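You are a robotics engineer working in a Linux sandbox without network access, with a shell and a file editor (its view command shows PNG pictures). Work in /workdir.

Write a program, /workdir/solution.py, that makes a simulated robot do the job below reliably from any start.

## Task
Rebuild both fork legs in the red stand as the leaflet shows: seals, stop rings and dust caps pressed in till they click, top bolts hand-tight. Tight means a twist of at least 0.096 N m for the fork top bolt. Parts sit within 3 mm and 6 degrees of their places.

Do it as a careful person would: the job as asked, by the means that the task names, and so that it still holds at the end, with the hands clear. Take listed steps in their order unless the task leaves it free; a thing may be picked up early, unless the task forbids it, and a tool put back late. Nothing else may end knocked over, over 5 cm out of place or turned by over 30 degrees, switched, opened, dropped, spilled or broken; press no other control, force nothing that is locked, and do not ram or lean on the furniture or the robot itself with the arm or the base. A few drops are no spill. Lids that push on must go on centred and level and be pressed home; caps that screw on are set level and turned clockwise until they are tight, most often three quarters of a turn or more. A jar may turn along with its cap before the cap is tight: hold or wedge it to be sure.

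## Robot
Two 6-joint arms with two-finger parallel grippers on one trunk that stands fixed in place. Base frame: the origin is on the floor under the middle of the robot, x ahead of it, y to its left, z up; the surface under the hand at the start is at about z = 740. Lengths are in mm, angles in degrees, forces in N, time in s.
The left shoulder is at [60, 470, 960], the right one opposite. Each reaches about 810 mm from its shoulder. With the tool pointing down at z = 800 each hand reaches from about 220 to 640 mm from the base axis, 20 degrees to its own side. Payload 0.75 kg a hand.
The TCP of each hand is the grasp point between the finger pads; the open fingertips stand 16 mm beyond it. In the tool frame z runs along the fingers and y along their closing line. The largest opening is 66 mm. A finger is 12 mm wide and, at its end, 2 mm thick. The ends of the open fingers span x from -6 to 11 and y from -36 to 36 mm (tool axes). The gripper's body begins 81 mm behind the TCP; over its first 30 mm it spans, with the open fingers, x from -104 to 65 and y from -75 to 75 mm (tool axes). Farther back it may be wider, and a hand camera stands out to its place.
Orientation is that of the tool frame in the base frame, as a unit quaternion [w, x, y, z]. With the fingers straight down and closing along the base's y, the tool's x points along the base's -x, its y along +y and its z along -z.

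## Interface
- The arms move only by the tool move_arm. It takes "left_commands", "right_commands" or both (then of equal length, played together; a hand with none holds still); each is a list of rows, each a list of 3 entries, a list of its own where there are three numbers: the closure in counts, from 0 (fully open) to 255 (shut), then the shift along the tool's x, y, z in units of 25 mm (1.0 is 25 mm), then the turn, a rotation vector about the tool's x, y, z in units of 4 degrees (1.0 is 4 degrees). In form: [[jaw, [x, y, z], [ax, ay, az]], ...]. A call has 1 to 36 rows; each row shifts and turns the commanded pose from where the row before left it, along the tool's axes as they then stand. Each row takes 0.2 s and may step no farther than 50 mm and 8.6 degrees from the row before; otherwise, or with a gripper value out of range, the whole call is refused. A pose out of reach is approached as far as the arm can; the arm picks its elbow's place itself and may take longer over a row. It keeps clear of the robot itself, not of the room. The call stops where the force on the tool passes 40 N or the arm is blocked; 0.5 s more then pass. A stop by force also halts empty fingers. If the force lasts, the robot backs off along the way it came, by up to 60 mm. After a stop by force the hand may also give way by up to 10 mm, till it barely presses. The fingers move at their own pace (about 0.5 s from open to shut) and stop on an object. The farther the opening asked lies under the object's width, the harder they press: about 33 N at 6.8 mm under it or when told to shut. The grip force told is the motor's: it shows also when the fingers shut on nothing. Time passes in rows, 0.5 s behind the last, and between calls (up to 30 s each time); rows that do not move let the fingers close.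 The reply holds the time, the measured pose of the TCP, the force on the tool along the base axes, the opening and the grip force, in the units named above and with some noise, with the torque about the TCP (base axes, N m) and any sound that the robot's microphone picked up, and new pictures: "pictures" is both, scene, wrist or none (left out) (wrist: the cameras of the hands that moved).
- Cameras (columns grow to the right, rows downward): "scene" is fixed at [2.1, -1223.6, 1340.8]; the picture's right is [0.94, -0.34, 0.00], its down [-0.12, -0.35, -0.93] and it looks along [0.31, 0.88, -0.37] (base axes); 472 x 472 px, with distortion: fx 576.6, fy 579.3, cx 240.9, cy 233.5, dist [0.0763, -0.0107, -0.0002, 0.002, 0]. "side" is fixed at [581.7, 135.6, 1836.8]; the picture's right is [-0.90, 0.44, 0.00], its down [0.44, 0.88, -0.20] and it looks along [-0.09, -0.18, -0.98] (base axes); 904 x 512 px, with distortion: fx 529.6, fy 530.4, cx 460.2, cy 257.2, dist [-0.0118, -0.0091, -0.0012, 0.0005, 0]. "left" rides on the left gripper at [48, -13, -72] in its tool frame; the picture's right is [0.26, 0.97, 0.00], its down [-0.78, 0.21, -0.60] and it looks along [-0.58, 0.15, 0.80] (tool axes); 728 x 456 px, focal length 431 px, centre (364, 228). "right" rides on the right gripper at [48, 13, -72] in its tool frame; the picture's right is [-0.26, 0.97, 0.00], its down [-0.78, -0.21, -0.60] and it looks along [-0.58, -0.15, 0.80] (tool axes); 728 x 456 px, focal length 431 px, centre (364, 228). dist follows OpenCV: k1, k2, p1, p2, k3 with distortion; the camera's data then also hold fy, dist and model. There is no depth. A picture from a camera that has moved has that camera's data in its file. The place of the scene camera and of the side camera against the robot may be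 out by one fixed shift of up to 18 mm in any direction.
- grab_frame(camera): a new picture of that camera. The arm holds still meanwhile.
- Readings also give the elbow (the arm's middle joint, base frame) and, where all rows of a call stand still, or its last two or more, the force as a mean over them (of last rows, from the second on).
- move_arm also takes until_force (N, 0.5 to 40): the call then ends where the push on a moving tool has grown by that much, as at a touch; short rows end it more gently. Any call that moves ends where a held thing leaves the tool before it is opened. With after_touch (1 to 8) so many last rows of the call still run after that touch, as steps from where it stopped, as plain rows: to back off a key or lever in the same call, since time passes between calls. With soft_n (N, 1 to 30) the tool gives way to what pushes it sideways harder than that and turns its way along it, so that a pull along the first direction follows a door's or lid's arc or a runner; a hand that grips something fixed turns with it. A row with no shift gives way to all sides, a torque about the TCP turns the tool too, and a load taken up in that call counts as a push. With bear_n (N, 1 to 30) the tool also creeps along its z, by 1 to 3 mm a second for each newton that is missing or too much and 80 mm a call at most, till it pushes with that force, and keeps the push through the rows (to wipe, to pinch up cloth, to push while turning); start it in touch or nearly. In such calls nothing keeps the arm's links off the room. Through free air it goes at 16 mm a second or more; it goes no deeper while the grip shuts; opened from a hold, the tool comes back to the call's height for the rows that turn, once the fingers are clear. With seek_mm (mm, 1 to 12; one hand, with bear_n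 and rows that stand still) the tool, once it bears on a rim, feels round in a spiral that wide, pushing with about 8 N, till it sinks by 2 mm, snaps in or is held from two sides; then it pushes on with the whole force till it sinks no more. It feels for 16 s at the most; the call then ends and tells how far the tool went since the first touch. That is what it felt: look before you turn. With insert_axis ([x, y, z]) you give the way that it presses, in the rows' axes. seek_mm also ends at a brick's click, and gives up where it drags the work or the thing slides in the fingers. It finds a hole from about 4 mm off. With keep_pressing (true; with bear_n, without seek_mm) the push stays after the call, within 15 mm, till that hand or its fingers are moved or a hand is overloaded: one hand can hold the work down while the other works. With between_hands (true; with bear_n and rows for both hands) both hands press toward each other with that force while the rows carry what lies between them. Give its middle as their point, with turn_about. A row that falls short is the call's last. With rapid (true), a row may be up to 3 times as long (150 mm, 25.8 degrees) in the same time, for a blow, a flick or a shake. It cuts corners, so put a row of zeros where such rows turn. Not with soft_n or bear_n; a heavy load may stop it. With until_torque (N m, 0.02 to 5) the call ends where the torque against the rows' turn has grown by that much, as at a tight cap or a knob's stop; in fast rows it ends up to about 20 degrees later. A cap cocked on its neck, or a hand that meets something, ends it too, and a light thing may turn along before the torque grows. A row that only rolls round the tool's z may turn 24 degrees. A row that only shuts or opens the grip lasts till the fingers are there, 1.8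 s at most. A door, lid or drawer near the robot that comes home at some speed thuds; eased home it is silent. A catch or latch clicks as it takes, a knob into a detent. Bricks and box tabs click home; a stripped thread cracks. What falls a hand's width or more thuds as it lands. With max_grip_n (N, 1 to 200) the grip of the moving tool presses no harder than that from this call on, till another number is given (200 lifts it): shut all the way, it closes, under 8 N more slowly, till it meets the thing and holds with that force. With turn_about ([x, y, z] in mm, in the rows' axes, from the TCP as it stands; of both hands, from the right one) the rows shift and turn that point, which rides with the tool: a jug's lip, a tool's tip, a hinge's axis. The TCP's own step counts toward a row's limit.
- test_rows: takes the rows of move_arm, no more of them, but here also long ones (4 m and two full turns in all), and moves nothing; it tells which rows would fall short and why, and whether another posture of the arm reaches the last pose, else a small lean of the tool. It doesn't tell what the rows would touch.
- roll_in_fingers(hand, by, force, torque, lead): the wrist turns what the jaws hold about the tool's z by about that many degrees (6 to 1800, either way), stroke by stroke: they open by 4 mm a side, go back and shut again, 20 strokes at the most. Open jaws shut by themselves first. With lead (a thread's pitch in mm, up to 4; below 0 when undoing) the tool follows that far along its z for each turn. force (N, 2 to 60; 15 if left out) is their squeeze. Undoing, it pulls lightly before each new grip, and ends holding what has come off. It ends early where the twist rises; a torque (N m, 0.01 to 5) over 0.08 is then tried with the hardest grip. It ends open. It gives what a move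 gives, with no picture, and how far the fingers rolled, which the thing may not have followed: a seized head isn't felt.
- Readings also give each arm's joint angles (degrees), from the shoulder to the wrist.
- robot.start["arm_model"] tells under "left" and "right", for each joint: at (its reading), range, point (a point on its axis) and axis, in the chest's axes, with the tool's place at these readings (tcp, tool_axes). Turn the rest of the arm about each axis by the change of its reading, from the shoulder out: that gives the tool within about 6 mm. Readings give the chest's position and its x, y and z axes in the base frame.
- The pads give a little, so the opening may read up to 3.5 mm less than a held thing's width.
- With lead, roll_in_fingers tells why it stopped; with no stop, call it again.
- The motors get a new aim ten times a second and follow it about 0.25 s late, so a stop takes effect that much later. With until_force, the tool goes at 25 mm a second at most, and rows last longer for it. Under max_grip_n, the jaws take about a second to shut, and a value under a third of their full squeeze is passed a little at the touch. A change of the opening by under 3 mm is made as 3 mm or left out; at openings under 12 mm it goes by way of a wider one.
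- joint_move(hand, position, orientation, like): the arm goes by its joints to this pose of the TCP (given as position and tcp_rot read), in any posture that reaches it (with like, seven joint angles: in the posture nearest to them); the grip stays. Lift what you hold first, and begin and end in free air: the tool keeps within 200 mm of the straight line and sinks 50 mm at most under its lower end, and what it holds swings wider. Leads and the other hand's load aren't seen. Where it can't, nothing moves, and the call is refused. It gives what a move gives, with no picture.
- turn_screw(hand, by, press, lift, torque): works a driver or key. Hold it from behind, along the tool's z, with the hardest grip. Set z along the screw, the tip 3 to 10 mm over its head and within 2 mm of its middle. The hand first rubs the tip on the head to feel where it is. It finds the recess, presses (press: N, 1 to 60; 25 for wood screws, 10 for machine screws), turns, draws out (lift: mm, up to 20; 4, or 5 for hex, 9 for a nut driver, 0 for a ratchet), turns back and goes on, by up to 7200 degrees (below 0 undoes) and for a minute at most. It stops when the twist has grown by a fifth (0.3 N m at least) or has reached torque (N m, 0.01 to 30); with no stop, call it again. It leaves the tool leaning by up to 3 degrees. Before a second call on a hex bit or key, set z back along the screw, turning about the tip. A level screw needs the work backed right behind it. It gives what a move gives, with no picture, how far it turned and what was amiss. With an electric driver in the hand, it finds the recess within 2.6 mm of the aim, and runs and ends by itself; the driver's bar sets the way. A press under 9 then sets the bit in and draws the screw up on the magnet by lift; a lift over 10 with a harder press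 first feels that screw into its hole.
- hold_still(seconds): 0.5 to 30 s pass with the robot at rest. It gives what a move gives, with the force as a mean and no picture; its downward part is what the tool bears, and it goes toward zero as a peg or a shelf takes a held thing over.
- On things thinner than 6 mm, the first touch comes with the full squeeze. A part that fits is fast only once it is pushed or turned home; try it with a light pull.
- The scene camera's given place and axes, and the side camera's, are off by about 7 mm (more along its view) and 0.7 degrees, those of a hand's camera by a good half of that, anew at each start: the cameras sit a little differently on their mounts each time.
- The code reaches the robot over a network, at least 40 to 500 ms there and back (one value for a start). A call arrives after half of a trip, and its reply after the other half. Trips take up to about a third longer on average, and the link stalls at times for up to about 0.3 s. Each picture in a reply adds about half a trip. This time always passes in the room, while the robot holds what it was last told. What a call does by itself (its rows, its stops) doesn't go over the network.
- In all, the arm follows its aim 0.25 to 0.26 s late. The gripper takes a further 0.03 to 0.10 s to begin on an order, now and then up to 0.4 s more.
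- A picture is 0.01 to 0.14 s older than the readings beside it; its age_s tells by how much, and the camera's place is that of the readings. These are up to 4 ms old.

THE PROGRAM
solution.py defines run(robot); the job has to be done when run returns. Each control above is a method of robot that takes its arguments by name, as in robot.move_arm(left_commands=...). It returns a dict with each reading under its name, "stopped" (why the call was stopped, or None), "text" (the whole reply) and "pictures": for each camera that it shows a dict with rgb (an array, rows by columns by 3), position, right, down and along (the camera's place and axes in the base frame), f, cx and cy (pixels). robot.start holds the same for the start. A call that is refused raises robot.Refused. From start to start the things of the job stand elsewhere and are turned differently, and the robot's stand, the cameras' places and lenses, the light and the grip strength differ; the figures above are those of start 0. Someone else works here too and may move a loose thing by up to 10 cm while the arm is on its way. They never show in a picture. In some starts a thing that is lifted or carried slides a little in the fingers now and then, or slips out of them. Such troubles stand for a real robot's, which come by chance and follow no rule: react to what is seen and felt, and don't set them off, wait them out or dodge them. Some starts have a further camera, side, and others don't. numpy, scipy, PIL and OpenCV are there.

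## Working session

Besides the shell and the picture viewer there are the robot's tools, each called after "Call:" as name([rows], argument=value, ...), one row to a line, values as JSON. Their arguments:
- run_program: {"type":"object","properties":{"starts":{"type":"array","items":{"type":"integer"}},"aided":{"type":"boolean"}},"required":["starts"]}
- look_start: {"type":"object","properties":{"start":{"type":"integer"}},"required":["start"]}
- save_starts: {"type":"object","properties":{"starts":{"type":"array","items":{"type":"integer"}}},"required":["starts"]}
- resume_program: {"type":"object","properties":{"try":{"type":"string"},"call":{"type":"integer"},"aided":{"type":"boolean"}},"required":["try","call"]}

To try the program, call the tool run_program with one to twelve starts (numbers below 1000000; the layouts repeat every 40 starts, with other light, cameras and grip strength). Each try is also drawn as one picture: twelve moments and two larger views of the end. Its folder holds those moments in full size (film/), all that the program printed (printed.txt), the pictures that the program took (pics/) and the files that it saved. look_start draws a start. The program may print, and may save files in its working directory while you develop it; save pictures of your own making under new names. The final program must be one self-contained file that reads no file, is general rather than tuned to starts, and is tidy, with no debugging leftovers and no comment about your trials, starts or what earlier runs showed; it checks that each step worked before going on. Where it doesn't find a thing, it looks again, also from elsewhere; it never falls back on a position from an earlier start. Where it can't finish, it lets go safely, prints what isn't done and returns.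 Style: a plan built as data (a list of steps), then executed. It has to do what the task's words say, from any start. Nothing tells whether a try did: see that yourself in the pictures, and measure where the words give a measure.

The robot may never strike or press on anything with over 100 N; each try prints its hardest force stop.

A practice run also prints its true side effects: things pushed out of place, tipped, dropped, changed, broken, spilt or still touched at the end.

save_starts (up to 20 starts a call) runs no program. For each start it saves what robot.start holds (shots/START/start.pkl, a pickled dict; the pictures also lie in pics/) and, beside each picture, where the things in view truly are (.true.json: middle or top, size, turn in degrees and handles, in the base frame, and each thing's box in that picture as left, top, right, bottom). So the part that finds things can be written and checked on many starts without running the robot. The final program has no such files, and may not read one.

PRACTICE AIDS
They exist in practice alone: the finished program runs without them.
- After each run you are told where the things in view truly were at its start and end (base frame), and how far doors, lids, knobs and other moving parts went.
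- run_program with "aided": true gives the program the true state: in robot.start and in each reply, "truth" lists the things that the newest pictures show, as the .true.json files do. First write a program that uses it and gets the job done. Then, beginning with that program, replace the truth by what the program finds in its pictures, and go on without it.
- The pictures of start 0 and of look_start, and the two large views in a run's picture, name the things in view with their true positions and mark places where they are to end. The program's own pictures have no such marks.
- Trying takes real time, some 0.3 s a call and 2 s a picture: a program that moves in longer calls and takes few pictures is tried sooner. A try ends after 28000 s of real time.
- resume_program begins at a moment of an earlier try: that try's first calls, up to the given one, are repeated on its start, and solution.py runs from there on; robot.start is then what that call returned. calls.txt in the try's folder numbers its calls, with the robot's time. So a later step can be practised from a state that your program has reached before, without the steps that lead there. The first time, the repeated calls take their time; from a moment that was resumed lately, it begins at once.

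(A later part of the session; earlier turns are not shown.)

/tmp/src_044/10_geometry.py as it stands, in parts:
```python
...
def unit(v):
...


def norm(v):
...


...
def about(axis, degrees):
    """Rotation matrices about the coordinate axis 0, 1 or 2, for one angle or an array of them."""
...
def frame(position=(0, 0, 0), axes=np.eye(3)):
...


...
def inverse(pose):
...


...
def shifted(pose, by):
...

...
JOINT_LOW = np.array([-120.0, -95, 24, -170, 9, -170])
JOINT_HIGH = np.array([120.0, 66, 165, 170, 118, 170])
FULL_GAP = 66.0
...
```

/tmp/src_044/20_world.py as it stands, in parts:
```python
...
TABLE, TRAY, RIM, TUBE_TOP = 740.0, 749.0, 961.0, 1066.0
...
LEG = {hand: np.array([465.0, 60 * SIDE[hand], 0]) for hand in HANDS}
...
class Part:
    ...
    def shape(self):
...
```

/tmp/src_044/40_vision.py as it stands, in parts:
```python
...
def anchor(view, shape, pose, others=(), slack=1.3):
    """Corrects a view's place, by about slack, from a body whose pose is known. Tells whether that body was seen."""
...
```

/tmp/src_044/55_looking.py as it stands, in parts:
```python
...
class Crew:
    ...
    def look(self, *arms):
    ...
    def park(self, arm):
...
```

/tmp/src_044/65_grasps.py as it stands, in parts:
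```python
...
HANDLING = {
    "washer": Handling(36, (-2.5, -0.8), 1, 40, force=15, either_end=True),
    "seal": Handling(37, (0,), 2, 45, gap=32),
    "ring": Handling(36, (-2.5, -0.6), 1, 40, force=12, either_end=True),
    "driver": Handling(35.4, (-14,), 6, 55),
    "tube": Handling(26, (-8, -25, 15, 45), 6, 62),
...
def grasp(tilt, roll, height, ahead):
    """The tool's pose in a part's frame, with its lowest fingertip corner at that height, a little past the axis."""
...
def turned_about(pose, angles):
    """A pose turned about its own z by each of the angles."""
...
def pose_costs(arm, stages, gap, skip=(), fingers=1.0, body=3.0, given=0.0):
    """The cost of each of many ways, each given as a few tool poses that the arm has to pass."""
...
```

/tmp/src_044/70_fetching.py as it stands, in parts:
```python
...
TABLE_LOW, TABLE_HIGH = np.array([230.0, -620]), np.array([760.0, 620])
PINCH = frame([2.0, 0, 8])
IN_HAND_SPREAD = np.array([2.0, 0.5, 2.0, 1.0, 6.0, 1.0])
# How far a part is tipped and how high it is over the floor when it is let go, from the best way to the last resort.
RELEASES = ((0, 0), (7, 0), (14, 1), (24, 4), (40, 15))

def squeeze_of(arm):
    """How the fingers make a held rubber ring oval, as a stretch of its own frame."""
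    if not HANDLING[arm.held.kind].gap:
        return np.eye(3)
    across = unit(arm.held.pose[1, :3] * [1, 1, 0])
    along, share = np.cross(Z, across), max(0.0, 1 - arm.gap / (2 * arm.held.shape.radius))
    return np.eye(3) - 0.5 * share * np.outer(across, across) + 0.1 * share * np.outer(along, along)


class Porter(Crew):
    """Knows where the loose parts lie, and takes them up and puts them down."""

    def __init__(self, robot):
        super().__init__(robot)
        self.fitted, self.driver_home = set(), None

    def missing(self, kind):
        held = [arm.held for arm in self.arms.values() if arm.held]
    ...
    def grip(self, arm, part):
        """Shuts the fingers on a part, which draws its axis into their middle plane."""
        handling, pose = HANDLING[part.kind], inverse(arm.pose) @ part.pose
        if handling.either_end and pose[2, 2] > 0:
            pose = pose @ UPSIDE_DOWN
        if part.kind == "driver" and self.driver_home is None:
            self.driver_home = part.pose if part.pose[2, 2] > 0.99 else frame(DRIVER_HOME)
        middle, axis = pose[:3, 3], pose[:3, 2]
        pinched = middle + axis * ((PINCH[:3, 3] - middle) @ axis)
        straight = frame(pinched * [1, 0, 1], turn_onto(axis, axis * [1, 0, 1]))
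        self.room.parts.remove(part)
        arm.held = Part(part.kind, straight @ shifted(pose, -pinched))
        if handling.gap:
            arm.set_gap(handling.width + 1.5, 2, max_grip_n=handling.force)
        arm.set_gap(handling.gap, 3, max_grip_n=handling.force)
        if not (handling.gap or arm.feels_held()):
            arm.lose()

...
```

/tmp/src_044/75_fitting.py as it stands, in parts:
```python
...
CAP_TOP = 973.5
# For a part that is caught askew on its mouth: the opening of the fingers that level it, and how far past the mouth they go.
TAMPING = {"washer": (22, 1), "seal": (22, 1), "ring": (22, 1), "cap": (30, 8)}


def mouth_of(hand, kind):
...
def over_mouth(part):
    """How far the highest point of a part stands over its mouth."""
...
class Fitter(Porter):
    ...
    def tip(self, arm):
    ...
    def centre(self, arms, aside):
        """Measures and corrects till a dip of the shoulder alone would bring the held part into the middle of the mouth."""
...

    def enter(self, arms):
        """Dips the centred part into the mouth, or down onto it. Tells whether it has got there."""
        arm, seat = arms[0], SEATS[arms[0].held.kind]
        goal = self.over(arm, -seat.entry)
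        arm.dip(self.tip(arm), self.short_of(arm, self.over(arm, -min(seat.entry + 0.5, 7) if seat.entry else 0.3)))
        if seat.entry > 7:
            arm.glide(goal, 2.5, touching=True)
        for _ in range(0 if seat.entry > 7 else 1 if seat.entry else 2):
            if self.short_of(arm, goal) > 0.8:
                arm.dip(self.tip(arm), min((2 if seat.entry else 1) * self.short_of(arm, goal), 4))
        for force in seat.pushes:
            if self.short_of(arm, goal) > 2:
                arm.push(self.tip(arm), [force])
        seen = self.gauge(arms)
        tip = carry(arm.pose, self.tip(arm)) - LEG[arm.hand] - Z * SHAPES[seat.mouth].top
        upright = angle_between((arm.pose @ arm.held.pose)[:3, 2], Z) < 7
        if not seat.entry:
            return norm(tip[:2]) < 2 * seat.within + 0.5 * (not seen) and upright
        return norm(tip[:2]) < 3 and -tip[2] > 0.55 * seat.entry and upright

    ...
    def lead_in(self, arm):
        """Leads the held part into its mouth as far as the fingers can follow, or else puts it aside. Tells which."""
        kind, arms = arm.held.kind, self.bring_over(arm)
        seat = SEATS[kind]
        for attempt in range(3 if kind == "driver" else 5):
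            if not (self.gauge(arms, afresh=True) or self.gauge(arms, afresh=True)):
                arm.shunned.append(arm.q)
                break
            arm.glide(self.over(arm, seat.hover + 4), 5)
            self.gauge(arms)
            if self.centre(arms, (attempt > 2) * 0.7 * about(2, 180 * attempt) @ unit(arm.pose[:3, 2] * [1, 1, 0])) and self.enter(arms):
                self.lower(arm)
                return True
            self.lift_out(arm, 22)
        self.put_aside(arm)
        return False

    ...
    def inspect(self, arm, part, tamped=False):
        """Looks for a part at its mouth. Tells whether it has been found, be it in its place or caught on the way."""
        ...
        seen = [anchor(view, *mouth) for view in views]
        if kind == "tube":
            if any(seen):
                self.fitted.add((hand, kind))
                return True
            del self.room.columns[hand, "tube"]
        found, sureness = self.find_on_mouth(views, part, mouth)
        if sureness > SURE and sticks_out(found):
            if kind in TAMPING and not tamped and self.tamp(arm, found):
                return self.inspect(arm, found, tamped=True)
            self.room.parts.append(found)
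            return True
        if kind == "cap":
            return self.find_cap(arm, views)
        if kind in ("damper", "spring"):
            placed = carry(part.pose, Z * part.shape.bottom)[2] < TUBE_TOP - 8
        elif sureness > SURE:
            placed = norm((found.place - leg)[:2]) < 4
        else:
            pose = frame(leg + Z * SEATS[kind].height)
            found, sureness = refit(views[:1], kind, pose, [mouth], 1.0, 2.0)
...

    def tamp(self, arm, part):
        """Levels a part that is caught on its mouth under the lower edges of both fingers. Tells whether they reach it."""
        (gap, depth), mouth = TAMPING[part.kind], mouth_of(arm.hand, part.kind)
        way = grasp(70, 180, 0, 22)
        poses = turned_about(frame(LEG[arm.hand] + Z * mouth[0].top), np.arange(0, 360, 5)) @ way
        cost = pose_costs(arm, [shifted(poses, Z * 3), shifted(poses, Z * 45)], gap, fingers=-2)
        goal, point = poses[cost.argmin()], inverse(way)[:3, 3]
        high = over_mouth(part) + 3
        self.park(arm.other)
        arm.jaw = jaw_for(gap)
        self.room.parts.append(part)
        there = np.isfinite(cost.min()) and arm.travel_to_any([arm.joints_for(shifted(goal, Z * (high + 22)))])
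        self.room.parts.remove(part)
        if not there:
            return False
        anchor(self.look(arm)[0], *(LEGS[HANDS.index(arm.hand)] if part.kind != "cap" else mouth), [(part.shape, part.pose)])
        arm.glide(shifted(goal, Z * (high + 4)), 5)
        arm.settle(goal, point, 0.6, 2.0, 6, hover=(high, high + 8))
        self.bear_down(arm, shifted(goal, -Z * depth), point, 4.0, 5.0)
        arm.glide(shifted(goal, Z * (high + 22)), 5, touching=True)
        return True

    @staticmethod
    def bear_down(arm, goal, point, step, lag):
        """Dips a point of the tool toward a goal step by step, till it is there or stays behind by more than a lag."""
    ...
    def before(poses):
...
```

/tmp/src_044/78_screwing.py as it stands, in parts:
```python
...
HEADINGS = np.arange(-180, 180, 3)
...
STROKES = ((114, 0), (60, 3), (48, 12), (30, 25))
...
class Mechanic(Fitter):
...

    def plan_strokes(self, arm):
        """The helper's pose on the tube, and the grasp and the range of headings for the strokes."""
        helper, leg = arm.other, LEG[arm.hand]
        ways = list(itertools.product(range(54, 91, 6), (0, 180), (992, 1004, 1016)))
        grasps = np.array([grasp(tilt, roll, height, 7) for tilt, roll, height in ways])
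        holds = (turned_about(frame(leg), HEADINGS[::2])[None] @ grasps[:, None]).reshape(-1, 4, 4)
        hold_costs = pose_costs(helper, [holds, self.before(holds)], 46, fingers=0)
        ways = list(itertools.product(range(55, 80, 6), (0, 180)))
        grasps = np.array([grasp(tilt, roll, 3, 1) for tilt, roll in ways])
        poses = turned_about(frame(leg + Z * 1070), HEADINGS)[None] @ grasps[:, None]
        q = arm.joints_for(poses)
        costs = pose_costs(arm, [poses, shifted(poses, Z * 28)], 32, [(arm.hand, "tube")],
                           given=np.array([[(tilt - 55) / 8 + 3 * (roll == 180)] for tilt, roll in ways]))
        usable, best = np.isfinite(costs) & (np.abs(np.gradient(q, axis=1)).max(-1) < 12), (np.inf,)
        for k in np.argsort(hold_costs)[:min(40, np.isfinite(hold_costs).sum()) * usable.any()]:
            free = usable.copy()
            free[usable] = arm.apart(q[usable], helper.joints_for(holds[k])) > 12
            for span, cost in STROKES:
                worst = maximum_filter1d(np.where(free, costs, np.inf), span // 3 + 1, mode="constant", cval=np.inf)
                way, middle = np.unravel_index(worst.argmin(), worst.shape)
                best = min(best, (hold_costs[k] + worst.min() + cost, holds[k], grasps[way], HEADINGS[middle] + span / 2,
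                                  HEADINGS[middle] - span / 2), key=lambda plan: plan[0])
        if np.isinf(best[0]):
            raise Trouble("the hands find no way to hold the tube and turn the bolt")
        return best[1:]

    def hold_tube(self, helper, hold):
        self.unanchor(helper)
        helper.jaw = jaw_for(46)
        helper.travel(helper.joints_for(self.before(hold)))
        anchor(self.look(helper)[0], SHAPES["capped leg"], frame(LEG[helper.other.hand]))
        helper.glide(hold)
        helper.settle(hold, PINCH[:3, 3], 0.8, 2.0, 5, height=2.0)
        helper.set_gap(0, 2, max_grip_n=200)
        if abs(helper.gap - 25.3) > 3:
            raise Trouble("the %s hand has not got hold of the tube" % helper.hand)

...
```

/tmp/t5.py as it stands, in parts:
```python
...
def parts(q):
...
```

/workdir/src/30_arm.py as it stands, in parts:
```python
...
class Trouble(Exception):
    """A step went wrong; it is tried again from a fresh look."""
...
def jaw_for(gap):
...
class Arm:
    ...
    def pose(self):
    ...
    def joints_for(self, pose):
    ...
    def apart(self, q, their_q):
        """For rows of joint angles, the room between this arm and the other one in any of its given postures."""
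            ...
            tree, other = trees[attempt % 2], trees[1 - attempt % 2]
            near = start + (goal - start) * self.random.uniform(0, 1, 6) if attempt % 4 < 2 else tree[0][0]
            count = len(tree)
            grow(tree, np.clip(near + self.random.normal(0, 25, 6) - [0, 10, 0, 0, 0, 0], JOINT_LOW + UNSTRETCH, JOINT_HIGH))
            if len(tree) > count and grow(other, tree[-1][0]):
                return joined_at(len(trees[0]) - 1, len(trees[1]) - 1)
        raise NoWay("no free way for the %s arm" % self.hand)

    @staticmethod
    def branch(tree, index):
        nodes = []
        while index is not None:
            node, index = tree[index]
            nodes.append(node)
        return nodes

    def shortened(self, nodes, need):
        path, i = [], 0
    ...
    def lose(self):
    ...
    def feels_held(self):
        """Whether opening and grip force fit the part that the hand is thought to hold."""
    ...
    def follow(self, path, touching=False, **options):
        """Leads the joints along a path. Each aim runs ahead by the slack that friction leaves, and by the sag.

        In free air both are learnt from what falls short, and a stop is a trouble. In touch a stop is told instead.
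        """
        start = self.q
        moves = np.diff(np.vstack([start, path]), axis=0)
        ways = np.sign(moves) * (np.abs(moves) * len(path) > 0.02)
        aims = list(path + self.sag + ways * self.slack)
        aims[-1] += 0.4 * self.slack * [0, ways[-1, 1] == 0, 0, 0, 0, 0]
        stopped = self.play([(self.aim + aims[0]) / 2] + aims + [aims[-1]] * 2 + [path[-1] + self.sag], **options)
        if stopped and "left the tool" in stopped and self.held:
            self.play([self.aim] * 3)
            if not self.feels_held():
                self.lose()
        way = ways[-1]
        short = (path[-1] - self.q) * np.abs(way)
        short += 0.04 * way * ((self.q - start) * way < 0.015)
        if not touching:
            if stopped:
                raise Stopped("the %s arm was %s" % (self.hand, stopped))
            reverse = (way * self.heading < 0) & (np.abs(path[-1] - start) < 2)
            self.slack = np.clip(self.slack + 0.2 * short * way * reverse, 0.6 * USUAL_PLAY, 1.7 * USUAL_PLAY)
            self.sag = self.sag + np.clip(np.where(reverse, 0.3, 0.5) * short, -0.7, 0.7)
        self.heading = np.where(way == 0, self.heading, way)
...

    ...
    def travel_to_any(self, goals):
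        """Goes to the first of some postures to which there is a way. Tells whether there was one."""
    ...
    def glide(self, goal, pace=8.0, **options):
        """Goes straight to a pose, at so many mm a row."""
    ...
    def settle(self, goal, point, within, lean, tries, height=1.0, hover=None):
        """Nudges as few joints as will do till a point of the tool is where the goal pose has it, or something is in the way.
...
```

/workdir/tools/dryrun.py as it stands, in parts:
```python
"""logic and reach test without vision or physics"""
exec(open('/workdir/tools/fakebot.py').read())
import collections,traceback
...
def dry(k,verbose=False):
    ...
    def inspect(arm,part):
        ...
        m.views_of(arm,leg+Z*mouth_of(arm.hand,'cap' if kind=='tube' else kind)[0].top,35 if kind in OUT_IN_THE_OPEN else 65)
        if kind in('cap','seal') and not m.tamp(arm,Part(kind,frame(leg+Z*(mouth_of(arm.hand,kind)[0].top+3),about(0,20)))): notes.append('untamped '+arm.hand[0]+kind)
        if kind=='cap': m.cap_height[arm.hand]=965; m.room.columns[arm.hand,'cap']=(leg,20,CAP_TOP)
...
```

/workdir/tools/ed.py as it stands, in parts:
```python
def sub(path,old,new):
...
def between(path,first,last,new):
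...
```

```bash
cd /workdir; cp -r src /tmp/src_050; cat > /tmp/e1.py <<'EOF'
import sys; sys.path.insert(0,'/workdir/tools')
from ed import *
between('src/70_fetching.py','def squeeze_of','class Porter','''def squeeze_of(arm):
    """How the fingers, whose pads give a little, make a held rubber ring oval, as a stretch of its own frame."""
    if not HANDLING[arm.held.kind].gap:
        return np.eye(3)
    across = unit(arm.held.pose[1, :3] * [1, 1, 0])
    width = arm.gap + PAD_GIVE * arm.grip_force
    return np.eye(3) - max(0.0, 1 - width / (2 * arm.held.shape.radius)) * np.outer(across, across)


''')
sub('src/70_fetching.py','PINCH = frame([2.0, 0, 8])\n','PINCH = frame([2.0, 0, 8])\nPAD_GIVE = 0.35\n')
sub('src/70_fetching.py','''        if not (handling.gap or arm.feels_held()):
            arm.lose()''','''        if arm.gap > handling.width if handling.gap else not arm.feels_held():
            arm.lose()''')
sub('src/30_arm.py','''        aims = list(path + self.sag + ways * self.slack)
''','''        lead = np.where(ways.any(0), self.sag, self.aim - start)
        aims = list(path + lead + ways * self.slack)
''')
sub('src/30_arm.py','[aims[-1]] * 2 + [path[-1] + self.sag], **options)','[aims[-1]] * 2 + [path[-1] + lead], **options)')
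sub('src/30_arm.py','''Each aim runs ahead by the slack that friction leaves, and by the sag.
''','''The aim of each that moves runs ahead by the slack that friction leaves, and by the sag.
''')
sub('src/75_fitting.py','''# For a part that is caught askew on its mouth: the opening of the fingers that level it, and how far past the mouth they go.
TAMPING = {"washer": (22, 1), "seal": (22, 1), "ring": (22, 1), "cap": (30, 8)}
''','''TAMPED, TAMPING_GAP = ("washer", "seal", "ring"), 22
''')
sub('src/75_fitting.py','''            if kind in TAMPING and not tamped and self.tamp(arm, found):
                return self.inspect(arm, found, tamped=True)
            self.room.parts.append(found)
            return True
''','''            if kind in TAMPED and not tamped and self.tamp(arm, found):
                return self.inspect(arm, found, tamped=True)
            if kind != "seal" or norm(found.place - leg - Z * (RIM - 6)) > 10:
                self.room.parts.append(found)
                return True
''')
between('src/75_fitting.py','    def tamp(self','    @staticmethod\n    def bear_down','''    def tamp(self, arm, part):
        """Levels a part that is caught on the leg's mouth under the lower edges of both fingers. Tells whether they reach it."""
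        way = grasp(70, 180, 0, 22)
        poses = turned_about(frame(LEG[arm.hand] + Z * RIM), np.arange(0, 360, 5)) @ way
        cost = pose_costs(arm, [shifted(poses, Z * 3), shifted(poses, Z * 45)], TAMPING_GAP, fingers=-2)
        goal, point = poses[cost.argmin()], inverse(way)[:3, 3]
        high = over_mouth(part) + 3
        self.park(arm.other)
        arm.jaw = jaw_for(TAMPING_GAP)
        self.room.parts.append(part)
        there = np.isfinite(cost.min()) and arm.travel_to_any([arm.joints_for(shifted(goal, Z * (high + 22)))])
        self.room.parts.remove(part)
        if not there:
            return False
        anchor(self.look(arm)[0], *mouth_of(arm.hand, part.kind), [(part.shape, part.pose)])
        arm.glide(shifted(goal, Z * (high + 4)), 5)
        arm.settle(goal, point, 0.6, 2.0, 6, hover=(high, high + 8))
        self.bear_down(arm, shifted(goal, -Z), point, 4.0, 5.0)
        arm.glide(shifted(goal, Z * (high + 22)), 5, touching=True)
        return True

''')
sub('src/75_fitting.py','''    def enter(self, arms):''','''    def enter(self, arms, leeway):''')
sub('src/75_fitting.py','''norm(tip[:2]) < 2 * seat.within + 0.5 * (not seen) and upright''','''norm(tip[:2]) < 2 * seat.within + leeway + 0.5 * (not seen) and upright''')
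sub('src/75_fitting.py','''            if self.centre(arms, (attempt > 2) * 0.7 * about(2, 180 * attempt) @ unit(arm.pose[:3, 2] * [1, 1, 0])) and self.enter(arms):
''','''            aside = (attempt > 2) * 0.7 * about(2, 180 * attempt) @ unit(arm.pose[:3, 2] * [1, 1, 0])
            if self.centre(arms, aside) and self.enter(arms, 0.2 * attempt):
''')
between('src/78_screwing.py','    def plan_strokes','        ways = list(itertools.product(range(55, 80, 6)','''    def holds_on_tube(self, helper, ahead):
        """The helper's best poses on the other arm's tube, each with its cost."""
        ways = list(itertools.product(range(54, 103, 6), (0, 180), (992, 1004, 1016, 1028)))
        grasps = np.array([grasp(tilt, roll, height, ahead) for tilt, roll, height in ways])
        holds = (turned_about(frame(LEG[helper.other.hand]), HEADINGS[::1 + (ahead > 5)])[None] @ grasps[:, None])
        given = np.array([[max(tilt - 90, 0) / 6 + max(height - 1016, 0) / 6] for tilt, _, height in ways])
        costs = pose_costs(helper, [holds, self.before(holds)], 46, fingers=0, given=given).ravel()
        return [(costs[k], holds.reshape(-1, 4, 4)[k]) for k in np.argsort(costs)[:min(40, np.isfinite(costs).sum())]]

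    def plan_strokes(self, arm):
        """The helper's pose on the tube, and the grasp and the range of headings for the strokes."""
        helper, leg = arm.other, LEG[arm.hand]
''')
between('src/78_screwing.py','        for k in np.argsort(hold_costs)','    def hold_tube','''        for ahead in (7, 3, 0) * int(usable.any()):
            for hold_cost, hold in self.holds_on_tube(helper, ahead):
                free = usable.copy()
                free[usable] = arm.apart(q[usable], helper.joints_for(hold)) > 12
                for span, cost in STROKES:
                    worst = maximum_filter1d(np.where(free, costs, np.inf), span // 3 + 1, mode="constant", cval=np.inf)
                    way, middle = np.unravel_index(worst.argmin(), worst.shape)
                    best = min(best, (hold_cost + worst.min() + cost, hold, grasps[way], HEADINGS[middle] + span / 2,
                                      HEADINGS[middle] - span / 2), key=lambda plan: plan[0])
            if np.isfinite(best[0]):
                return best[1:]
        raise Trouble("the hands find no way to hold the tube and turn the bolt")

''')
sub('src/10_geometry.py','JOINT_HIGH = np.array([120.0, 66,','JOINT_HIGH = np.array([120.0, 68,')
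sub('tools/dryrun.py',"if kind in('cap','seal') and","if kind in('seal',) and")
EOF
python3 /tmp/e1.py; cat tools/build.py; cat tools/fakebot.py | head -60; python3 tools/build.py; (export OMP_NUM_THREADS=1; timeout 500 python3 tools/dryrun.py 29 3 22 & timeout 500 python3 tools/dryrun.py 10 0 34; wait)
```

```text
import glob,sys,os
def source(upto='99'): return '\n\n'.join(open(f).read() for f in sorted(glob.glob('/workdir/src/*.py')) if f.split('/')[-1][:2]<=upto)
if __name__=='__main__':
    a=sys.argv[1:]
    if a and a[0]=='dev':   # dev [last] [run first]
        text=source()+'\nLAST=%s; RESUME=%r; FIRST=%s; SKIP=%r; CAP=%s\n'%(a[1] if len(a)>1 else 99,a[2] if len(a)>2 else None,a[3] if len(a)>3 else 0,os.environ.get('SKIP','').split(),os.environ.get('CAP',4500))+open('/workdir/exp/devlog.py').read()
    elif a: text=source('79')+'\n\n'+'\n\n'.join(open(f).read() for f in a)
    else: text=source()
    compile(text,'solution','exec'); open('/workdir/solution.py','w').write(text)
exec(open('/workdir/tools/dev.py').read())
from layouts import *
class FakeBot:
    """kinematics only"""
    Refused=RuntimeError
    def __init__(s,k):
        s.start=pickle.load(open(f'/workdir/shots/{k}/start.pkl','rb')); s.pose={h:read_pose(s.start,h) for h in HANDS}; s.jaw={h:0 for h in HANDS}; s.t=0; s.calls=0; s.pics=0
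    def move_arm(s,pictures=None,**kw):
        r=dict(stopped=None,text='',pictures={}); s.calls+=1; n=0
        for h in HANDS:
            for jaw,d,w in kw.get(h+'_commands',[]):
                p=s.pose[h]; s.pose[h]=frame(p[:3,3]+p[:3,:3]@np.array(d)*25,p[:3,:3]@turn(np.array(w)*4.)); s.jaw[h]=jaw
            n=max(n,len(kw.get(h+'_commands',[])))
            q=backward(s.pose[h])-USUAL_SAG; p=forward(q)[0]; x,y,z,w=Rotation.from_matrix(p[:3,:3]).as_quat(); j=q*READING_SIGN[h]
            r.update({h+'_position':p[:3,3]+SHOULDER[h],h+'_tcp_rot':[w,x,y,z],h+'_finger_gap':66*(1-s.jaw[h]/255),h+'_joint angles':[j[0],j[1],0,*j[2:]],h+'_contact_force':[0,0,0],h+'_grasp_force':3})
            if pictures and h+'_commands' in kw: r['pictures'][h]=s.start['pictures'][h]; s.pics+=1
        s.t+=.2*n+.8; r['time_s']=s.t; return r
if sys.argv[0].endswith('fakebot.py'):
  for k in map(int,sys.argv[1:]):
    d=kit(k); bot=FakeBot(k); crew=Crew(bot); t0=time.time()
    def add(self,view,slack):
        self.views.append(view); self.adopt(np.r_[np.zeros(6),-d,np.zeros(6)]); print('  ',view.arm.hand,view.q.round(),view.camera[:3,3].round(),'%.1f'%(time.time()-t0)); return True
    Calibration.add=add; Calibration.refine=lambda s:1
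    for h in HANDS: crew.survey(crew.arms[h])
    print(k,d,bot.t,bot.calls,bot.pics,time.time()-t0)
29 [ 100 -100] sim 2383 calls 839 pics 294 cpu 51 strokes r tilt 55 roll False 54..-6; strokes l tilt 67 roll False -21..-69
10 [150 -50] sim 2499 calls 853 pics 294 cpu 52 strokes r tilt 55 roll False 63..3; strokes l tilt 67 roll False -15..-63Traceback (most recent call last):
  File "/workdir/tools/dryrun.py", line 74, in <module>
    if k!='-v': dry(int(k),'-v' in sys.argv)
                ~~~^^^^^^^^^^^^^^^^^^^^^^^^^
  File "/workdir/tools/dryrun.py", line 28, in dry
    d=kit(k); bot=Dry(k); bot.width={h:25.3 for h in HANDS}; bot.snap=False; m=Mechanic(bot); t0=time.time(); g=globals(); notes=[]
                                                                               ~~~~~~~~^^^^^
  File "<string>", line 1925, in __init__
  File "<string>", line 1620, in __init__
  File "<string>", line 1210, in __init__
  File "<string>", line 831, in open_mask
AttributeError: 'View' object has no attribute 'mask'
Traceback (most recent call last):
  File "/workdir/tools/dryrun.py", line 74, in <module>
    if k!='-v': dry(int(k),'-v' in sys.argv)
                ~~~^^^^^^^^^^^^^^^^^^^^^^^^^
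  File "/workdir/tools/dryrun.py", line 28, in dry
    d=kit(k); bot=Dry(k); bot.width={h:25.3 for h in HANDS}; bot.snap=False; m=Mechanic(bot); t0=time.time(); g=globals(); notes=[]
                                                                               ~~~~~~~~^^^^^
  File "<string>", line 1925, in __init__
  File "<string>", line 1620, in __init__
  File "<string>", line 1210, in __init__
  File "<string>", line 831, in open_mask
AttributeError: 'View' object has no attribute 'mask'
```

```bash
cd /workdir; CAP=5000 python3 tools/build.py dev; mkdir -p /tmp/dry; cp -r src /tmp/src_051; (export OMP_NUM_THREADS=1; nohup nice -n 19 sh -c 'for k in $(seq 0 39); do timeout 1500 python3 tools/dryrun.py $k > /tmp/dry/$k.txt 2>&1; done' >/dev/null 2>&1 &)
```

```text
(no output)
```

Call:
run_program(starts=[40,43,44,50,59,69], aided=true)

```text
start 40: the program ran to its end; ended at 4592 s after 1422 calls; force stops 0; side effects: none; picture: runs/051_start40/film.png
truly, at the start (base frame, mm): backing washer middle [327.0, 135.0, 764.0], turned -90.0 degrees; chrome fork tube middle [564.0, 225.0, 768.0], turned 0.0 degrees; damper rod middle [394.0, 180.0, 761.0], turned 0.0 degrees; short fork spring middle [504.0, 200.0, 764.0], turned 0.0 degrees; spring spacer middle [312.0, 63.0, 762.0], turned -65.0 degrees; backing washer middle [327.0, -135.0, 764.0], turned -90.0 degrees; chrome fork tube middle [564.0, -225.0, 768.0], turned -180.0 degrees; damper rod middle [394.0, -180.0, 761.0], turned 180.0 degrees; short fork spring middle [504.0, -200.0, 764.0], turned 180.0 degrees; spring spacer middle [389.0, -430.0, 753.0], turned 122.0 degrees; fork oil seal middle [499.0, 313.0, 754.0], turned -107.0 degrees; wire stop ring middle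 [327.0, 270.0, 764.0], turned -90.0 degrees; fork dust cap middle [281.0, 209.0, 754.0], turned 61.0 degrees; fork top bolt middle [442.0, 270.0, 761.0], turned -159.0 degrees; fork oil seal middle [277.0, -294.0, 750.0], turned -59.0 degrees; wire stop ring middle [327.0, -270.0, 764.0], turned -90.0 degrees
truly, at the end (base frame, mm): backing washer middle [465.0, 60.0, 940.0], turned 133.0 degrees; chrome fork tube middle [465.0, 60.0, 936.0], turned 84.0 degrees; damper rod middle [465.0, 60.0, 856.0], turned 108.0 degrees; short fork spring middle [464.0, 60.0, 966.0], turned 121.0 degrees; spring spacer middle [464.0, 60.0, 1039.0], turned -67.0 degrees; chrome fork tube middle [465.0, -60.0, 936.0], turned -4.0 degrees; damper rod middle [394.0, -180.0, 761.0], turned 180.0 degrees; short fork spring middle [504.0, -200.0, 764.0], turned 180.0 degrees; spring spacer middle [389.0, -430.0, 753.0], turned 122.0 degrees; fork oil seal middle [465.0, 60.0, 947.0], turned -112.0 degrees; fork dust cap middle [465.0, 60.0, 964.0], turned 180.0 degrees; fork top bolt middle [465.0, 60.0, 1068.0], turned 95.0 degrees; fork oil seal middle [465.0, -60.0, 947.0], turned 166.0 degrees; wire stop ring middle [465.0, -60.0, 953.0], turned -91.0 degrees; fork dust cap middle [466.0, -62.0, 1070.0], turned 126.0 degrees; fork top bolt middle [440.0, -202.0, 761.0], turned 87.0 degrees
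left leg, top bolt hand-tight: the fingers have missed the bolt's head
right leg, dust cap over the tube and pressed home: the cap has not gone into its place
right leg, dust cap over the tube and pressed home: no cap is to be seen
right leg, dust cap over the tube and pressed home: no cap is to be seen
right leg, dust cap over the tube and pressed home: no cap is to be seen
right leg, dust cap over the tube and pressed home: no cap is to be seen
right leg, dust cap over the tube and pressed home: no cap is to be seen
right leg, dust cap over the tube and pressed home: no cap is to be seen
right leg, dust cap over the tube and pressed home: no cap is to be seen
right leg, dust cap over the tube and pressed home: no cap is to be seen
not done: right leg, dust cap over the tube and pressed home
not done: right leg, damper into the tube, head up
not done: right leg, spring into the tube
not done: right leg, spacer onto the spring
not done: right leg, top bolt hand-tight

start 43: the program ran to its end; ended at 3284 s after 1217 calls; force stops 0; side effects: fork damper is still touched; picture: runs/051_start43/film.png
truly, at the start (base frame, mm): backing washer middle [327.0, 135.0, 764.0], turned -90.0 degrees; chrome fork tube middle [564.0, 225.0, 768.0], turned 0.0 degrees; damper rod middle [394.0, 180.0, 761.0], turned 0.0 degrees; short fork spring middle [504.0, 200.0, 764.0], turned 0.0 degrees; spring spacer middle [466.0, 234.0, 762.0], turned 117.0 degrees; backing washer middle [327.0, -135.0, 764.0], turned -90.0 degrees; chrome fork tube middle [564.0, -225.0, 768.0], turned -180.0 degrees; damper rod middle [394.0, -180.0, 761.0], turned 180.0 degrees; short fork spring middle [504.0, -200.0, 764.0], turned 180.0 degrees; spring spacer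 middle [438.0, -262.0, 762.0], turned 146.0 degrees; fork oil seal middle [323.0, -90.0, 754.0], turned -45.0 degrees; wire stop ring middle [327.0, 270.0, 764.0], turned -90.0 degrees; fork dust cap middle [338.0, 65.0, 757.0], turned 22.0 degrees; fork top bolt middle [633.0, -24.0, 753.0], turned 93.0 degrees; fork oil seal middle [337.0, -177.0, 754.0], turned -84.0 degrees; wire stop ring middle [327.0, -270.0, 764.0], turned -90.0 degrees
truly, at the end (base frame, mm): backing washer middle [466.0, 60.0, 940.0], turned 122.0 degrees; chrome fork tube middle [465.0, 60.0, 936.0], turned 94.0 degrees; damper rod middle [465.0, 60.0, 856.0], turned 114.0 degrees; short fork spring middle [465.0, 60.0, 966.0], turned 99.0 degrees; spring spacer middle [465.0, 60.0, 1039.0], turned 46.0 degrees; backing washer middle [466.0, -60.0, 940.0], turned 178.0 degrees; chrome fork tube middle [465.0, -60.0, 936.0], turned -8.0 degrees; damper rod middle [428.0, -473.0, 1195.0], turned 68.0 degrees; short fork spring middle [504.0, -200.0, 764.0], turned -180.0 degrees; spring spacer middle [438.0, -262.0, 762.0], turned 146.0 degrees; fork oil seal middle [465.0, 60.0, 947.0], turned -82.0 degrees; wire stop ring middle [466.0, 60.0, 953.0], turned 118.0 degrees; fork dust cap middle [465.0, 60.0, 964.0], turned 41.0 degrees; fork top bolt middle [633.0, -24.0, 753.0], turned 93.0 degrees; fork oil seal middle [465.0, -60.0, 947.0], turned 99.0 degrees; fork dust cap middle [465.0, -60.0, 964.0], turned -61.0 degrees
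s find no way to take the bolt
left leg, top bolt hand-tight: the hands find no way to take the bolt
left leg, top bolt hand-tight: the hands find no way to take the bolt
left leg, top bolt hand-tight: the hands find no way to take the bolt
left leg, top bolt hand-tight: the hands find no way to take the bolt
left leg, top bolt hand-tight: the hands find no way to take the bolt
left leg, top bolt hand-tight: the hands find no way to take the bolt
right leg, oil seal pressed till it clicks: the right arm cannot go straight to its goal
right leg, oil seal pressed till it clicks: the seal sits in the hand so that it cannot be put in
right leg, oil seal pressed till it clicks: the seal is no longer in the right hand
right leg, dust cap over the tube and pressed home: the cap has not gone into its place
right leg, dust cap over the tube and pressed home: the cap has not gone into its place
right leg, dust cap over the tube and pressed home: the cap has not gone into its place
right leg, damper into the tube, head up: the right arm cannot go straight to its goal
right leg, damper into the tube, head up: the right arm cannot go straight to its goal
right leg, damper into the tube, head up: the right arm cannot go straight to its goal
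right leg, damper into the tube, head up: the right arm cannot go straight to its goal
right leg, damper into the tube, head up: the right arm cannot go straight to its goal
right leg, damper into the tube, head up: the right arm cannot go straight to its goal
right leg, damper into the tube, head up: the right arm cannot go straight to its goal
right leg, damper into the tube, head up: the right arm cannot go straight to its goal
right leg, damper into the tube, head up: the right arm cannot go straight to its goal
letting go: the right arm cannot go straight to its goal
letting go: the right arm cannot go straight to its goal
letting go: the right arm cannot go straight to its goal
letting go: the right arm cannot go straight to its goal
letting go: the right arm cannot go straight to its goal
letting go: the right arm cannot go straight to its goal
letting go: the right arm cannot go straight to its goal
letting go: the right arm cannot go straight to its goal
letting go: the right arm cannot go straight to its goal
not done: left leg, top bolt hand-tight
not done: right leg, damper into the tube, head up
not done: right leg, spring into the tube
not done: right leg, spacer onto the spring
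not done: right leg, top bolt hand-tight

start 44: the program ran to its end; ended at 4769 s after 1690 calls; force stops 2, the hardest at 40 N; side effects: none; picture: runs/051_start44/film.png
truly, at the start (base frame, mm): backing washer middle [377.0, 35.0, 764.0], turned -90.0 degrees; chrome fork tube middle [614.0, 125.0, 768.0], turned 0.0 degrees; damper rod middle [444.0, 80.0, 761.0], turned 0.0 degrees; short fork spring middle [554.0, 100.0, 764.0], turned 0.0 degrees; spring spacer middle [501.0, 224.0, 762.0], turned -155.0 degrees; backing washer middle [377.0, -235.0, 764.0], turned -90.0 degrees; chrome fork tube middle [614.0, -325.0, 768.0], turned -180.0 degrees; damper rod middle [444.0, -280.0, 761.0], turned 180.0 degrees; short fork spring middle [554.0, -300.0, 764.0], turned -180.0 degrees; spring spacer middle [327.0, -357.0, 753.0], turned -44.0 degrees; fork oil seal middle [500.0, 132.0, 754.0], turned 64.0 degrees; wire stop ring middle [377.0, 170.0, 764.0], turned -90.0 degrees; fork dust cap middle [426.0, 254.0, 757.0], turned 166.0 degrees; fork top bolt middle [561.0, 264.0, 761.0], turned -139.0 degrees; fork oil seal middle [466.0, -570.0, 745.0], turned 171.0 degrees; wire stop ring middle [377.0, -370.0, 764.0], turned -90.0 degrees
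truly, at the end (base frame, mm): backing washer middle [514.0, -40.0, 940.0], turned -9.0 degrees; chrome fork tube middle [514.0, -40.0, 936.0], turned 129.0 degrees; damper rod middle [514.0, -39.0, 856.0], turned 131.0 degrees; short fork spring middle [514.0, -39.0, 966.0], turned 151.0 degrees; spring spacer middle [514.0, -39.0, 1039.0], turned 150.0 degrees; backing washer middle [514.0, -159.0, 940.0], turned -90.0 degrees; chrome fork tube middle [514.0, -160.0, 936.0], turned -65.0 degrees; damper rod middle [514.0, -160.0, 856.0], turned 26.0 degrees; short fork spring middle [515.0, -160.0, 966.0], turned 2.0 degrees; spring spacer middle [514.0, -160.0, 1039.0], turned -44.0 degrees; fork oil seal middle [514.0, -40.0, 947.0], turned 9.0 degrees; wire stop ring middle [514.0, -39.0, 953.0], turned -172.0 degrees; fork dust cap middle [514.0, -40.0, 963.0], turned 50.0 degrees; fork top bolt middle [514.0, -40.0, 1068.0], turned 162.0 degrees; fork oil seal middle [514.0, -160.0, 947.0], turned 171.0 degrees; wire stop ring middle [514.0, -160.0, 953.0], turned -91.0 degrees
right leg, dust cap over the tube and pressed home: the cap has not gone into its place
left leg, dust cap over the tube and pressed home: the cap is not where it was
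left leg, dust cap over the tube and pressed home: the cap sits in the hand so that it cannot be put in
left leg, dust cap over the tube and pressed home: the cap is not where it was
left leg, dust cap over the tube and pressed home: the cap has not gone into its place
left leg, dust cap over the tube and pressed home: the cap has not gone into its place
left leg, spacer onto the spring: the spacer is not where it was
left leg, spacer onto the spring: the spacer is not where it was
left leg, top bolt hand-tight: the bolt is not where it was
left leg, top bolt hand-tight: the fingers have missed the bolt's head
left leg, top bolt hand-tight: the bolt is not seen on the tube
left leg, top bolt hand-tight: the bolt is not seen on the tube
left leg, top bolt hand-tight: the bolt is not seen on the tube
left leg, top bolt hand-tight: the bolt is not seen on the tube
left leg, top bolt hand-tight: the bolt is not seen on the tube
left leg, top bolt hand-tight: the bolt is not seen on the tube
left leg, top bolt hand-tight: the bolt is not seen on the tube
not done: left leg, top bolt hand-tight

start 50: the program ran to its end; ended at 3650 s after 1215 calls; force stops 30, the hardest at 40 N; side effects: fork tube is still touched; picture: runs/051_start50/film.png
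truly, at the start (base frame, mm): backing washer middle [477.0, 85.0, 764.0], turned -90.0 degrees; chrome fork tube middle [714.0, 175.0, 768.0], turned 0.0 degrees; damper rod middle [544.0, 130.0, 761.0], turned 0.0 degrees; short fork spring middle [654.0, 150.0, 764.0], turned 0.0 degrees; spring spacer middle [626.0, 285.0, 762.0], turned 176.0 degrees; backing washer middle [477.0, -185.0, 764.0], turned -90.0 degrees; chrome fork tube middle [714.0, -275.0, 768.0], turned -180.0 degrees; damper rod middle [544.0, -230.0, 761.0], turned 180.0 degrees; short fork spring middle [654.0, -250.0, 764.0], turned 180.0 degrees; spring spacer middle [407.0, -269.0, 750.0], turned 92.0 degrees; fork oil seal middle [431.0, 140.0, 751.0], turned 75.0 degrees; wire stop ring middle [477.0, 220.0, 764.0], turned -90.0 degrees; fork dust cap middle [456.0, 305.0, 757.0], turned 61.0 degrees; fork top bolt middle [562.0, 299.0, 761.0], turned 95.0 degrees; fork oil seal middle [593.0, -215.0, 754.0], turned 36.0 degrees; wire stop ring middle [477.0, -320.0, 764.0], turned -90.0 degrees
truly, at the end (base frame, mm): backing washer middle [614.0, 10.0, 940.0], turned -118.0 degrees; chrome fork tube middle [622.0, 41.0, 1081.0], turned -156.0 degrees; damper rod middle [543.0, 130.0, 761.0], turned 0.0 degrees; short fork spring middle [658.0, 150.0, 767.0], turned -170.0 degrees; spring spacer middle [626.0, 285.0, 762.0], turned 176.0 degrees; backing washer middle [615.0, -110.0, 940.0], turned -46.0 degrees; chrome fork tube middle [615.0, -110.0, 936.0], turned 27.0 degrees; damper rod middle [615.0, -110.0, 856.0], turned 1.0 degrees; short fork spring middle [614.0, -111.0, 966.0], turned 29.0 degrees; spring spacer middle [614.0, -110.0, 1039.0], turned -77.0 degrees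; fork oil seal middle [614.0, 10.0, 947.0], turned -173.0 degrees; wire stop ring middle [614.0, 11.0, 953.0], turned -151.0 degrees; fork dust cap middle [456.0, 305.0, 757.0], turned 61.0 degrees; fork top bolt middle [562.0, 299.0, 761.0], turned 95.0 degrees; fork oil seal middle [615.0, -110.0, 947.0], turned 82.0 degrees; wire stop ring middle [614.0, -110.0, 953.0], turned -97.0 degrees
d one
right leg, dust cap over the tube and pressed home: the cap has not gone into its place
right leg, dust cap over the tube and pressed home: the cap has not gone into its place
right leg, top bolt hand-tight: the bolt is no longer in the right hand
right leg, top bolt hand-tight: the fingers have missed the bolt's head
left leg, tube in, gold end down: the left arm does not get on
left leg, tube in, gold end down: the left arm does not get on
left leg, tube in, gold end down: the left arm was stopped in row 4 (left hand): the force on the tool passed its limit at 40 N (the readings are from after the stop); the commanded pose is now the measured one
left leg, tube in, gold end down: the left arm cannot go straight to its goal
left leg, tube in, gold end down: the left arm cannot go straight to its goal
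left leg, tube in, gold end down: the left arm cannot go straight to its goal
left leg, tube in, gold end down: the left arm cannot go straight to its goal
left leg, tube in, gold end down: the left arm cannot go straight to its goal
left leg, tube in, gold end down: the left arm cannot go straight to its goal
letting go: the left arm cannot go straight to its goal
letting go: the left arm cannot go straight to its goal
letting go: the left arm cannot go straight to its goal
letting go: the left arm cannot go straight to its goal
letting go: the left arm cannot go straight to its goal
letting go: the left arm cannot go straight to its goal
letting go: the left arm cannot go straight to its goal
letting go: the left arm cannot go straight to its goal
letting go: the left arm cannot go straight to its goal
taking the hands away: the left arm does not get on
taking the hands away: the left arm cannot go straight to its goal
taking the hands away: the left arm cannot go straight to its goal
taking the hands away: the left arm cannot go straight to its goal
taking the hands away: the left arm cannot go straight to its goal
taking the hands away: the left arm cannot go straight to its goal
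taking the hands away: the left arm cannot go straight to its goal
taking the hands away: the left arm cannot go straight to its goal
taking the hands away: the left arm cannot go straight to its goal
not done: left leg, tube in, gold end down
not done: left leg, dust cap over the tube and pressed home
not done: left leg, damper into the tube, head up
not done: left leg, spring into the tube
not done: left leg, spacer onto the spring
not done: left leg, top bolt hand-tight

start 59: the program ran to its end; ended at 4264 s after 1667 calls; force stops 0; side effects: none; picture: runs/051_start59/film.png
truly, at the start (base frame, mm): backing washer middle [327.0, 185.0, 764.0], turned -90.0 degrees; chrome fork tube middle [564.0, 275.0, 768.0], turned 0.0 degrees; damper rod middle [393.0, 230.0, 761.0], turned 0.0 degrees; short fork spring middle [504.0, 250.0, 764.0], turned 0.0 degrees; spring spacer middle [619.0, 384.0, 750.0], turned 87.0 degrees; backing washer middle [327.0, -85.0, 764.0], turned -90.0 degrees; chrome fork tube middle [564.0, -175.0, 768.0], turned -180.0 degrees; damper rod middle [394.0, -130.0, 761.0], turned 180.0 degrees; short fork spring middle [504.0, -150.0, 764.0], turned -180.0 degrees; spring spacer middle [344.0, -389.0, 753.0], turned -121.0 degrees; fork oil seal middle [322.0, -23.0, 754.0], turned -178.0 degrees; wire stop ring middle [327.0, 320.0, 764.0], turned -90.0 degrees; fork dust cap middle [500.0, 361.0, 757.0], turned 45.0 degrees; fork top bolt middle [459.0, 254.0, 761.0], turned 44.0 degrees; fork oil seal middle [311.0, -124.0, 754.0], turned -147.0 degrees; wire stop ring middle [327.0, -220.0, 764.0], turned -90.0 degrees
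truly, at the end (base frame, mm): backing washer middle [465.0, 111.0, 940.0], turned 113.0 degrees; chrome fork tube middle [464.0, 110.0, 936.0], turned 73.0 degrees; damper rod middle [464.0, 111.0, 856.0], turned 99.0 degrees; short fork spring middle [465.0, 110.0, 966.0], turned 125.0 degrees; spring spacer middle [465.0, 111.0, 1039.0], turned -83.0 degrees; backing washer middle [464.0, -9.0, 940.0], turned -161.0 degrees; chrome fork tube middle [464.0, -10.0, 936.0], turned -3.0 degrees; damper rod middle [464.0, -9.0, 856.0], turned 40.0 degrees; short fork spring middle [465.0, -9.0, 966.0], turned 53.0 degrees; spring spacer middle [465.0, -9.0, 1039.0], turned -121.0 degrees; fork oil seal middle [464.0, 111.0, 947.0], turned -174.0 degrees; wire stop ring middle [465.0, 111.0, 953.0], turned 110.0 degrees; fork dust cap middle [464.0, 111.0, 964.0], turned 82.0 degrees; fork top bolt middle [464.0, 110.0, 1068.0], turned 47.0 degrees; fork oil seal middle [464.0, -9.0, 947.0], turned 139.0 degrees; wire stop ring middle [464.0, -9.0, 953.0], turned -136.0 degrees
left leg, dust cap over the tube and pressed home: the cap has not gone into its place
left leg, dust cap over the tube and pressed home: the cap has not gone into its place
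left leg, spacer onto the spring: the spacer is not where it was
left leg, spacer onto the spring: the hands find no way to take the spacer
left leg, spacer onto the spring: the hands find no way to take the spacer
left leg, spacer onto the spring: the hands find no way to take the spacer
left leg, spacer onto the spring: the spacer is not where it was
left leg, spacer onto the spring: the spacer is not where it was
left leg, spacer onto the spring: the spacer is not where it was
left leg, spacer onto the spring: the spacer is not where it was
left leg, top bolt hand-tight: the fingers have missed the bolt's head
left leg, top bolt hand-tight: the fingers have missed the bolt's head
left leg, top bolt hand-tight: the bolt is not seen on the tube
left leg, top bolt hand-tight: the bolt is not seen on the tube
left leg, top bolt hand-tight: the left hand's views of the tray do not agree
left leg, top bolt hand-tight: the bolt is not seen on the tube
left leg, top bolt hand-tight: the bolt is not seen on the tube
left leg, top bolt hand-tight: the bolt is not seen on the tube
left leg, top bolt hand-tight: the bolt is not seen on the tube
right leg, oil seal pressed till it clicks: the driver is not where it was
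right leg, stop ring pressed till it clicks: the ring is no longer in the right hand
not done: left leg, top bolt hand-tight

start 69: the program ran to its end; ended at 3002 s after 1012 calls; force stops 15, the hardest at 40 N; side effects: fork tube is still touched; picture: runs/051_start69/film.png
truly, at the start (base frame, mm): backing washer middle [427.0, 35.0, 764.0], turned -90.0 degrees; chrome fork tube middle [664.0, 125.0, 768.0], turned 0.0 degrees; damper rod middle [494.0, 80.0, 761.0], turned 0.0 degrees; short fork spring middle [604.0, 100.0, 764.0], turned 0.0 degrees; spring spacer middle [470.0, -25.0, 762.0], turned -87.0 degrees; backing washer middle [427.0, -235.0, 764.0], turned -90.0 degrees; chrome fork tube middle [664.0, -325.0, 768.0], turned -180.0 degrees; damper rod middle [494.0, -280.0, 761.0], turned 180.0 degrees; short fork spring middle [604.0, -300.0, 764.0], turned -180.0 degrees; spring spacer middle [563.0, -359.0, 762.0], turned 64.0 degrees; fork oil seal middle [551.0, 75.0, 754.0], turned -161.0 degrees; wire stop ring middle [427.0, 170.0, 764.0], turned -90.0 degrees; fork dust cap middle [423.0, 248.0, 757.0], turned -54.0 degrees; fork top bolt middle [476.0, 175.0, 761.0], turned 86.0 degrees; fork oil seal middle [381.0, -323.0, 751.0], turned -28.0 degrees; wire stop ring middle [427.0, -370.0, 764.0], turned -90.0 degrees
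truly, at the end (base frame, mm): backing washer middle [564.0, -40.0, 940.0], turned -146.0 degrees; chrome fork tube middle [581.0, -18.0, 1072.0], turned 173.0 degrees; damper rod middle [493.0, 80.0, 761.0], turned 0.0 degrees; short fork spring middle [603.0, 100.0, 764.0], turned 0.0 degrees; spring spacer middle [470.0, -25.0, 762.0], turned -87.0 degrees; backing washer middle [564.0, -160.0, 940.0], turned -171.0 degrees; chrome fork tube middle [564.0, -159.0, 936.0], turned -30.0 degrees; damper rod middle [493.0, -280.0, 761.0], turned 180.0 degrees; short fork spring middle [603.0, -300.0, 764.0], turned 180.0 degrees; spring spacer middle [563.0, -359.0, 762.0], turned 64.0 degrees; fork oil seal middle [564.0, -39.0, 947.0], turned 163.0 degrees; wire stop ring middle [564.0, -39.0, 953.0], turned -149.0 degrees; fork dust cap middle [423.0, 248.0, 757.0], turned -54.0 degrees; fork top bolt middle [476.0, 175.0, 761.0], turned 86.0 degrees; fork oil seal middle [565.0, -159.0, 947.0], turned 87.0 degrees; wire stop ring middle [564.0, -159.0, 953.0], turned -142.0 degrees
oil seal pressed till it clicks: the seal does not click
left leg, tube in, gold end down: the left arm was stopped in row 4 (left hand): the force on the tool passed its limit at 40 N (the readings are from after the stop); the commanded pose is now the measured one
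left leg, tube in, gold end down: the left arm cannot go straight to its goal
left leg, tube in, gold end down: the left arm cannot go straight to its goal
left leg, tube in, gold end down: the left arm cannot go straight to its goal
left leg, tube in, gold end down: the left arm cannot go straight to its goal
left leg, tube in, gold end down: the left arm cannot go straight to its goal
left leg, tube in, gold end down: the left arm cannot go straight to its goal
left leg, tube in, gold end down: the left arm cannot go straight to its goal
left leg, tube in, gold end down: the left arm cannot go straight to its goal
letting go: the left arm cannot go straight to its goal
letting go: the left arm cannot go straight to its goal
letting go: the left arm cannot go straight to its goal
letting go: the left arm cannot go straight to its goal
letting go: the left arm cannot go straight to its goal
letting go: the left arm cannot go straight to its goal
letting go: the left arm cannot go straight to its goal
letting go: the left arm cannot go straight to its goal
letting go: the left arm cannot go straight to its goal
taking the hands away: the left arm does not get on
taking the hands away: the left arm cannot go straight to its goal
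taking the hands away: the left arm cannot go straight to its goal
taking the hands away: the left arm cannot go straight to its goal
taking the hands away: the left arm cannot go straight to its goal
taking the hands away: the left arm cannot go straight to its goal
taking the hands away: the left arm cannot go straight to its goal
taking the hands away: the left arm cannot go straight to its goal
taking the hands away: the left arm cannot go straight to its goal
not done: right leg, dust cap over the tube and pressed home
not done: right leg, damper into the tube, head up
not done: right leg, spring into the tube
not done: right leg, spacer onto the spring
not done: right leg, top bolt hand-tight
not done: left leg, tube in, gold end down
not done: left leg, dust cap over the tube and pressed home
not done: left leg, damper into the tube, head up
not done: left leg, spring into the tube
not done: left leg, spacer onto the spring
not done: left leg, top bolt hand-tight
```

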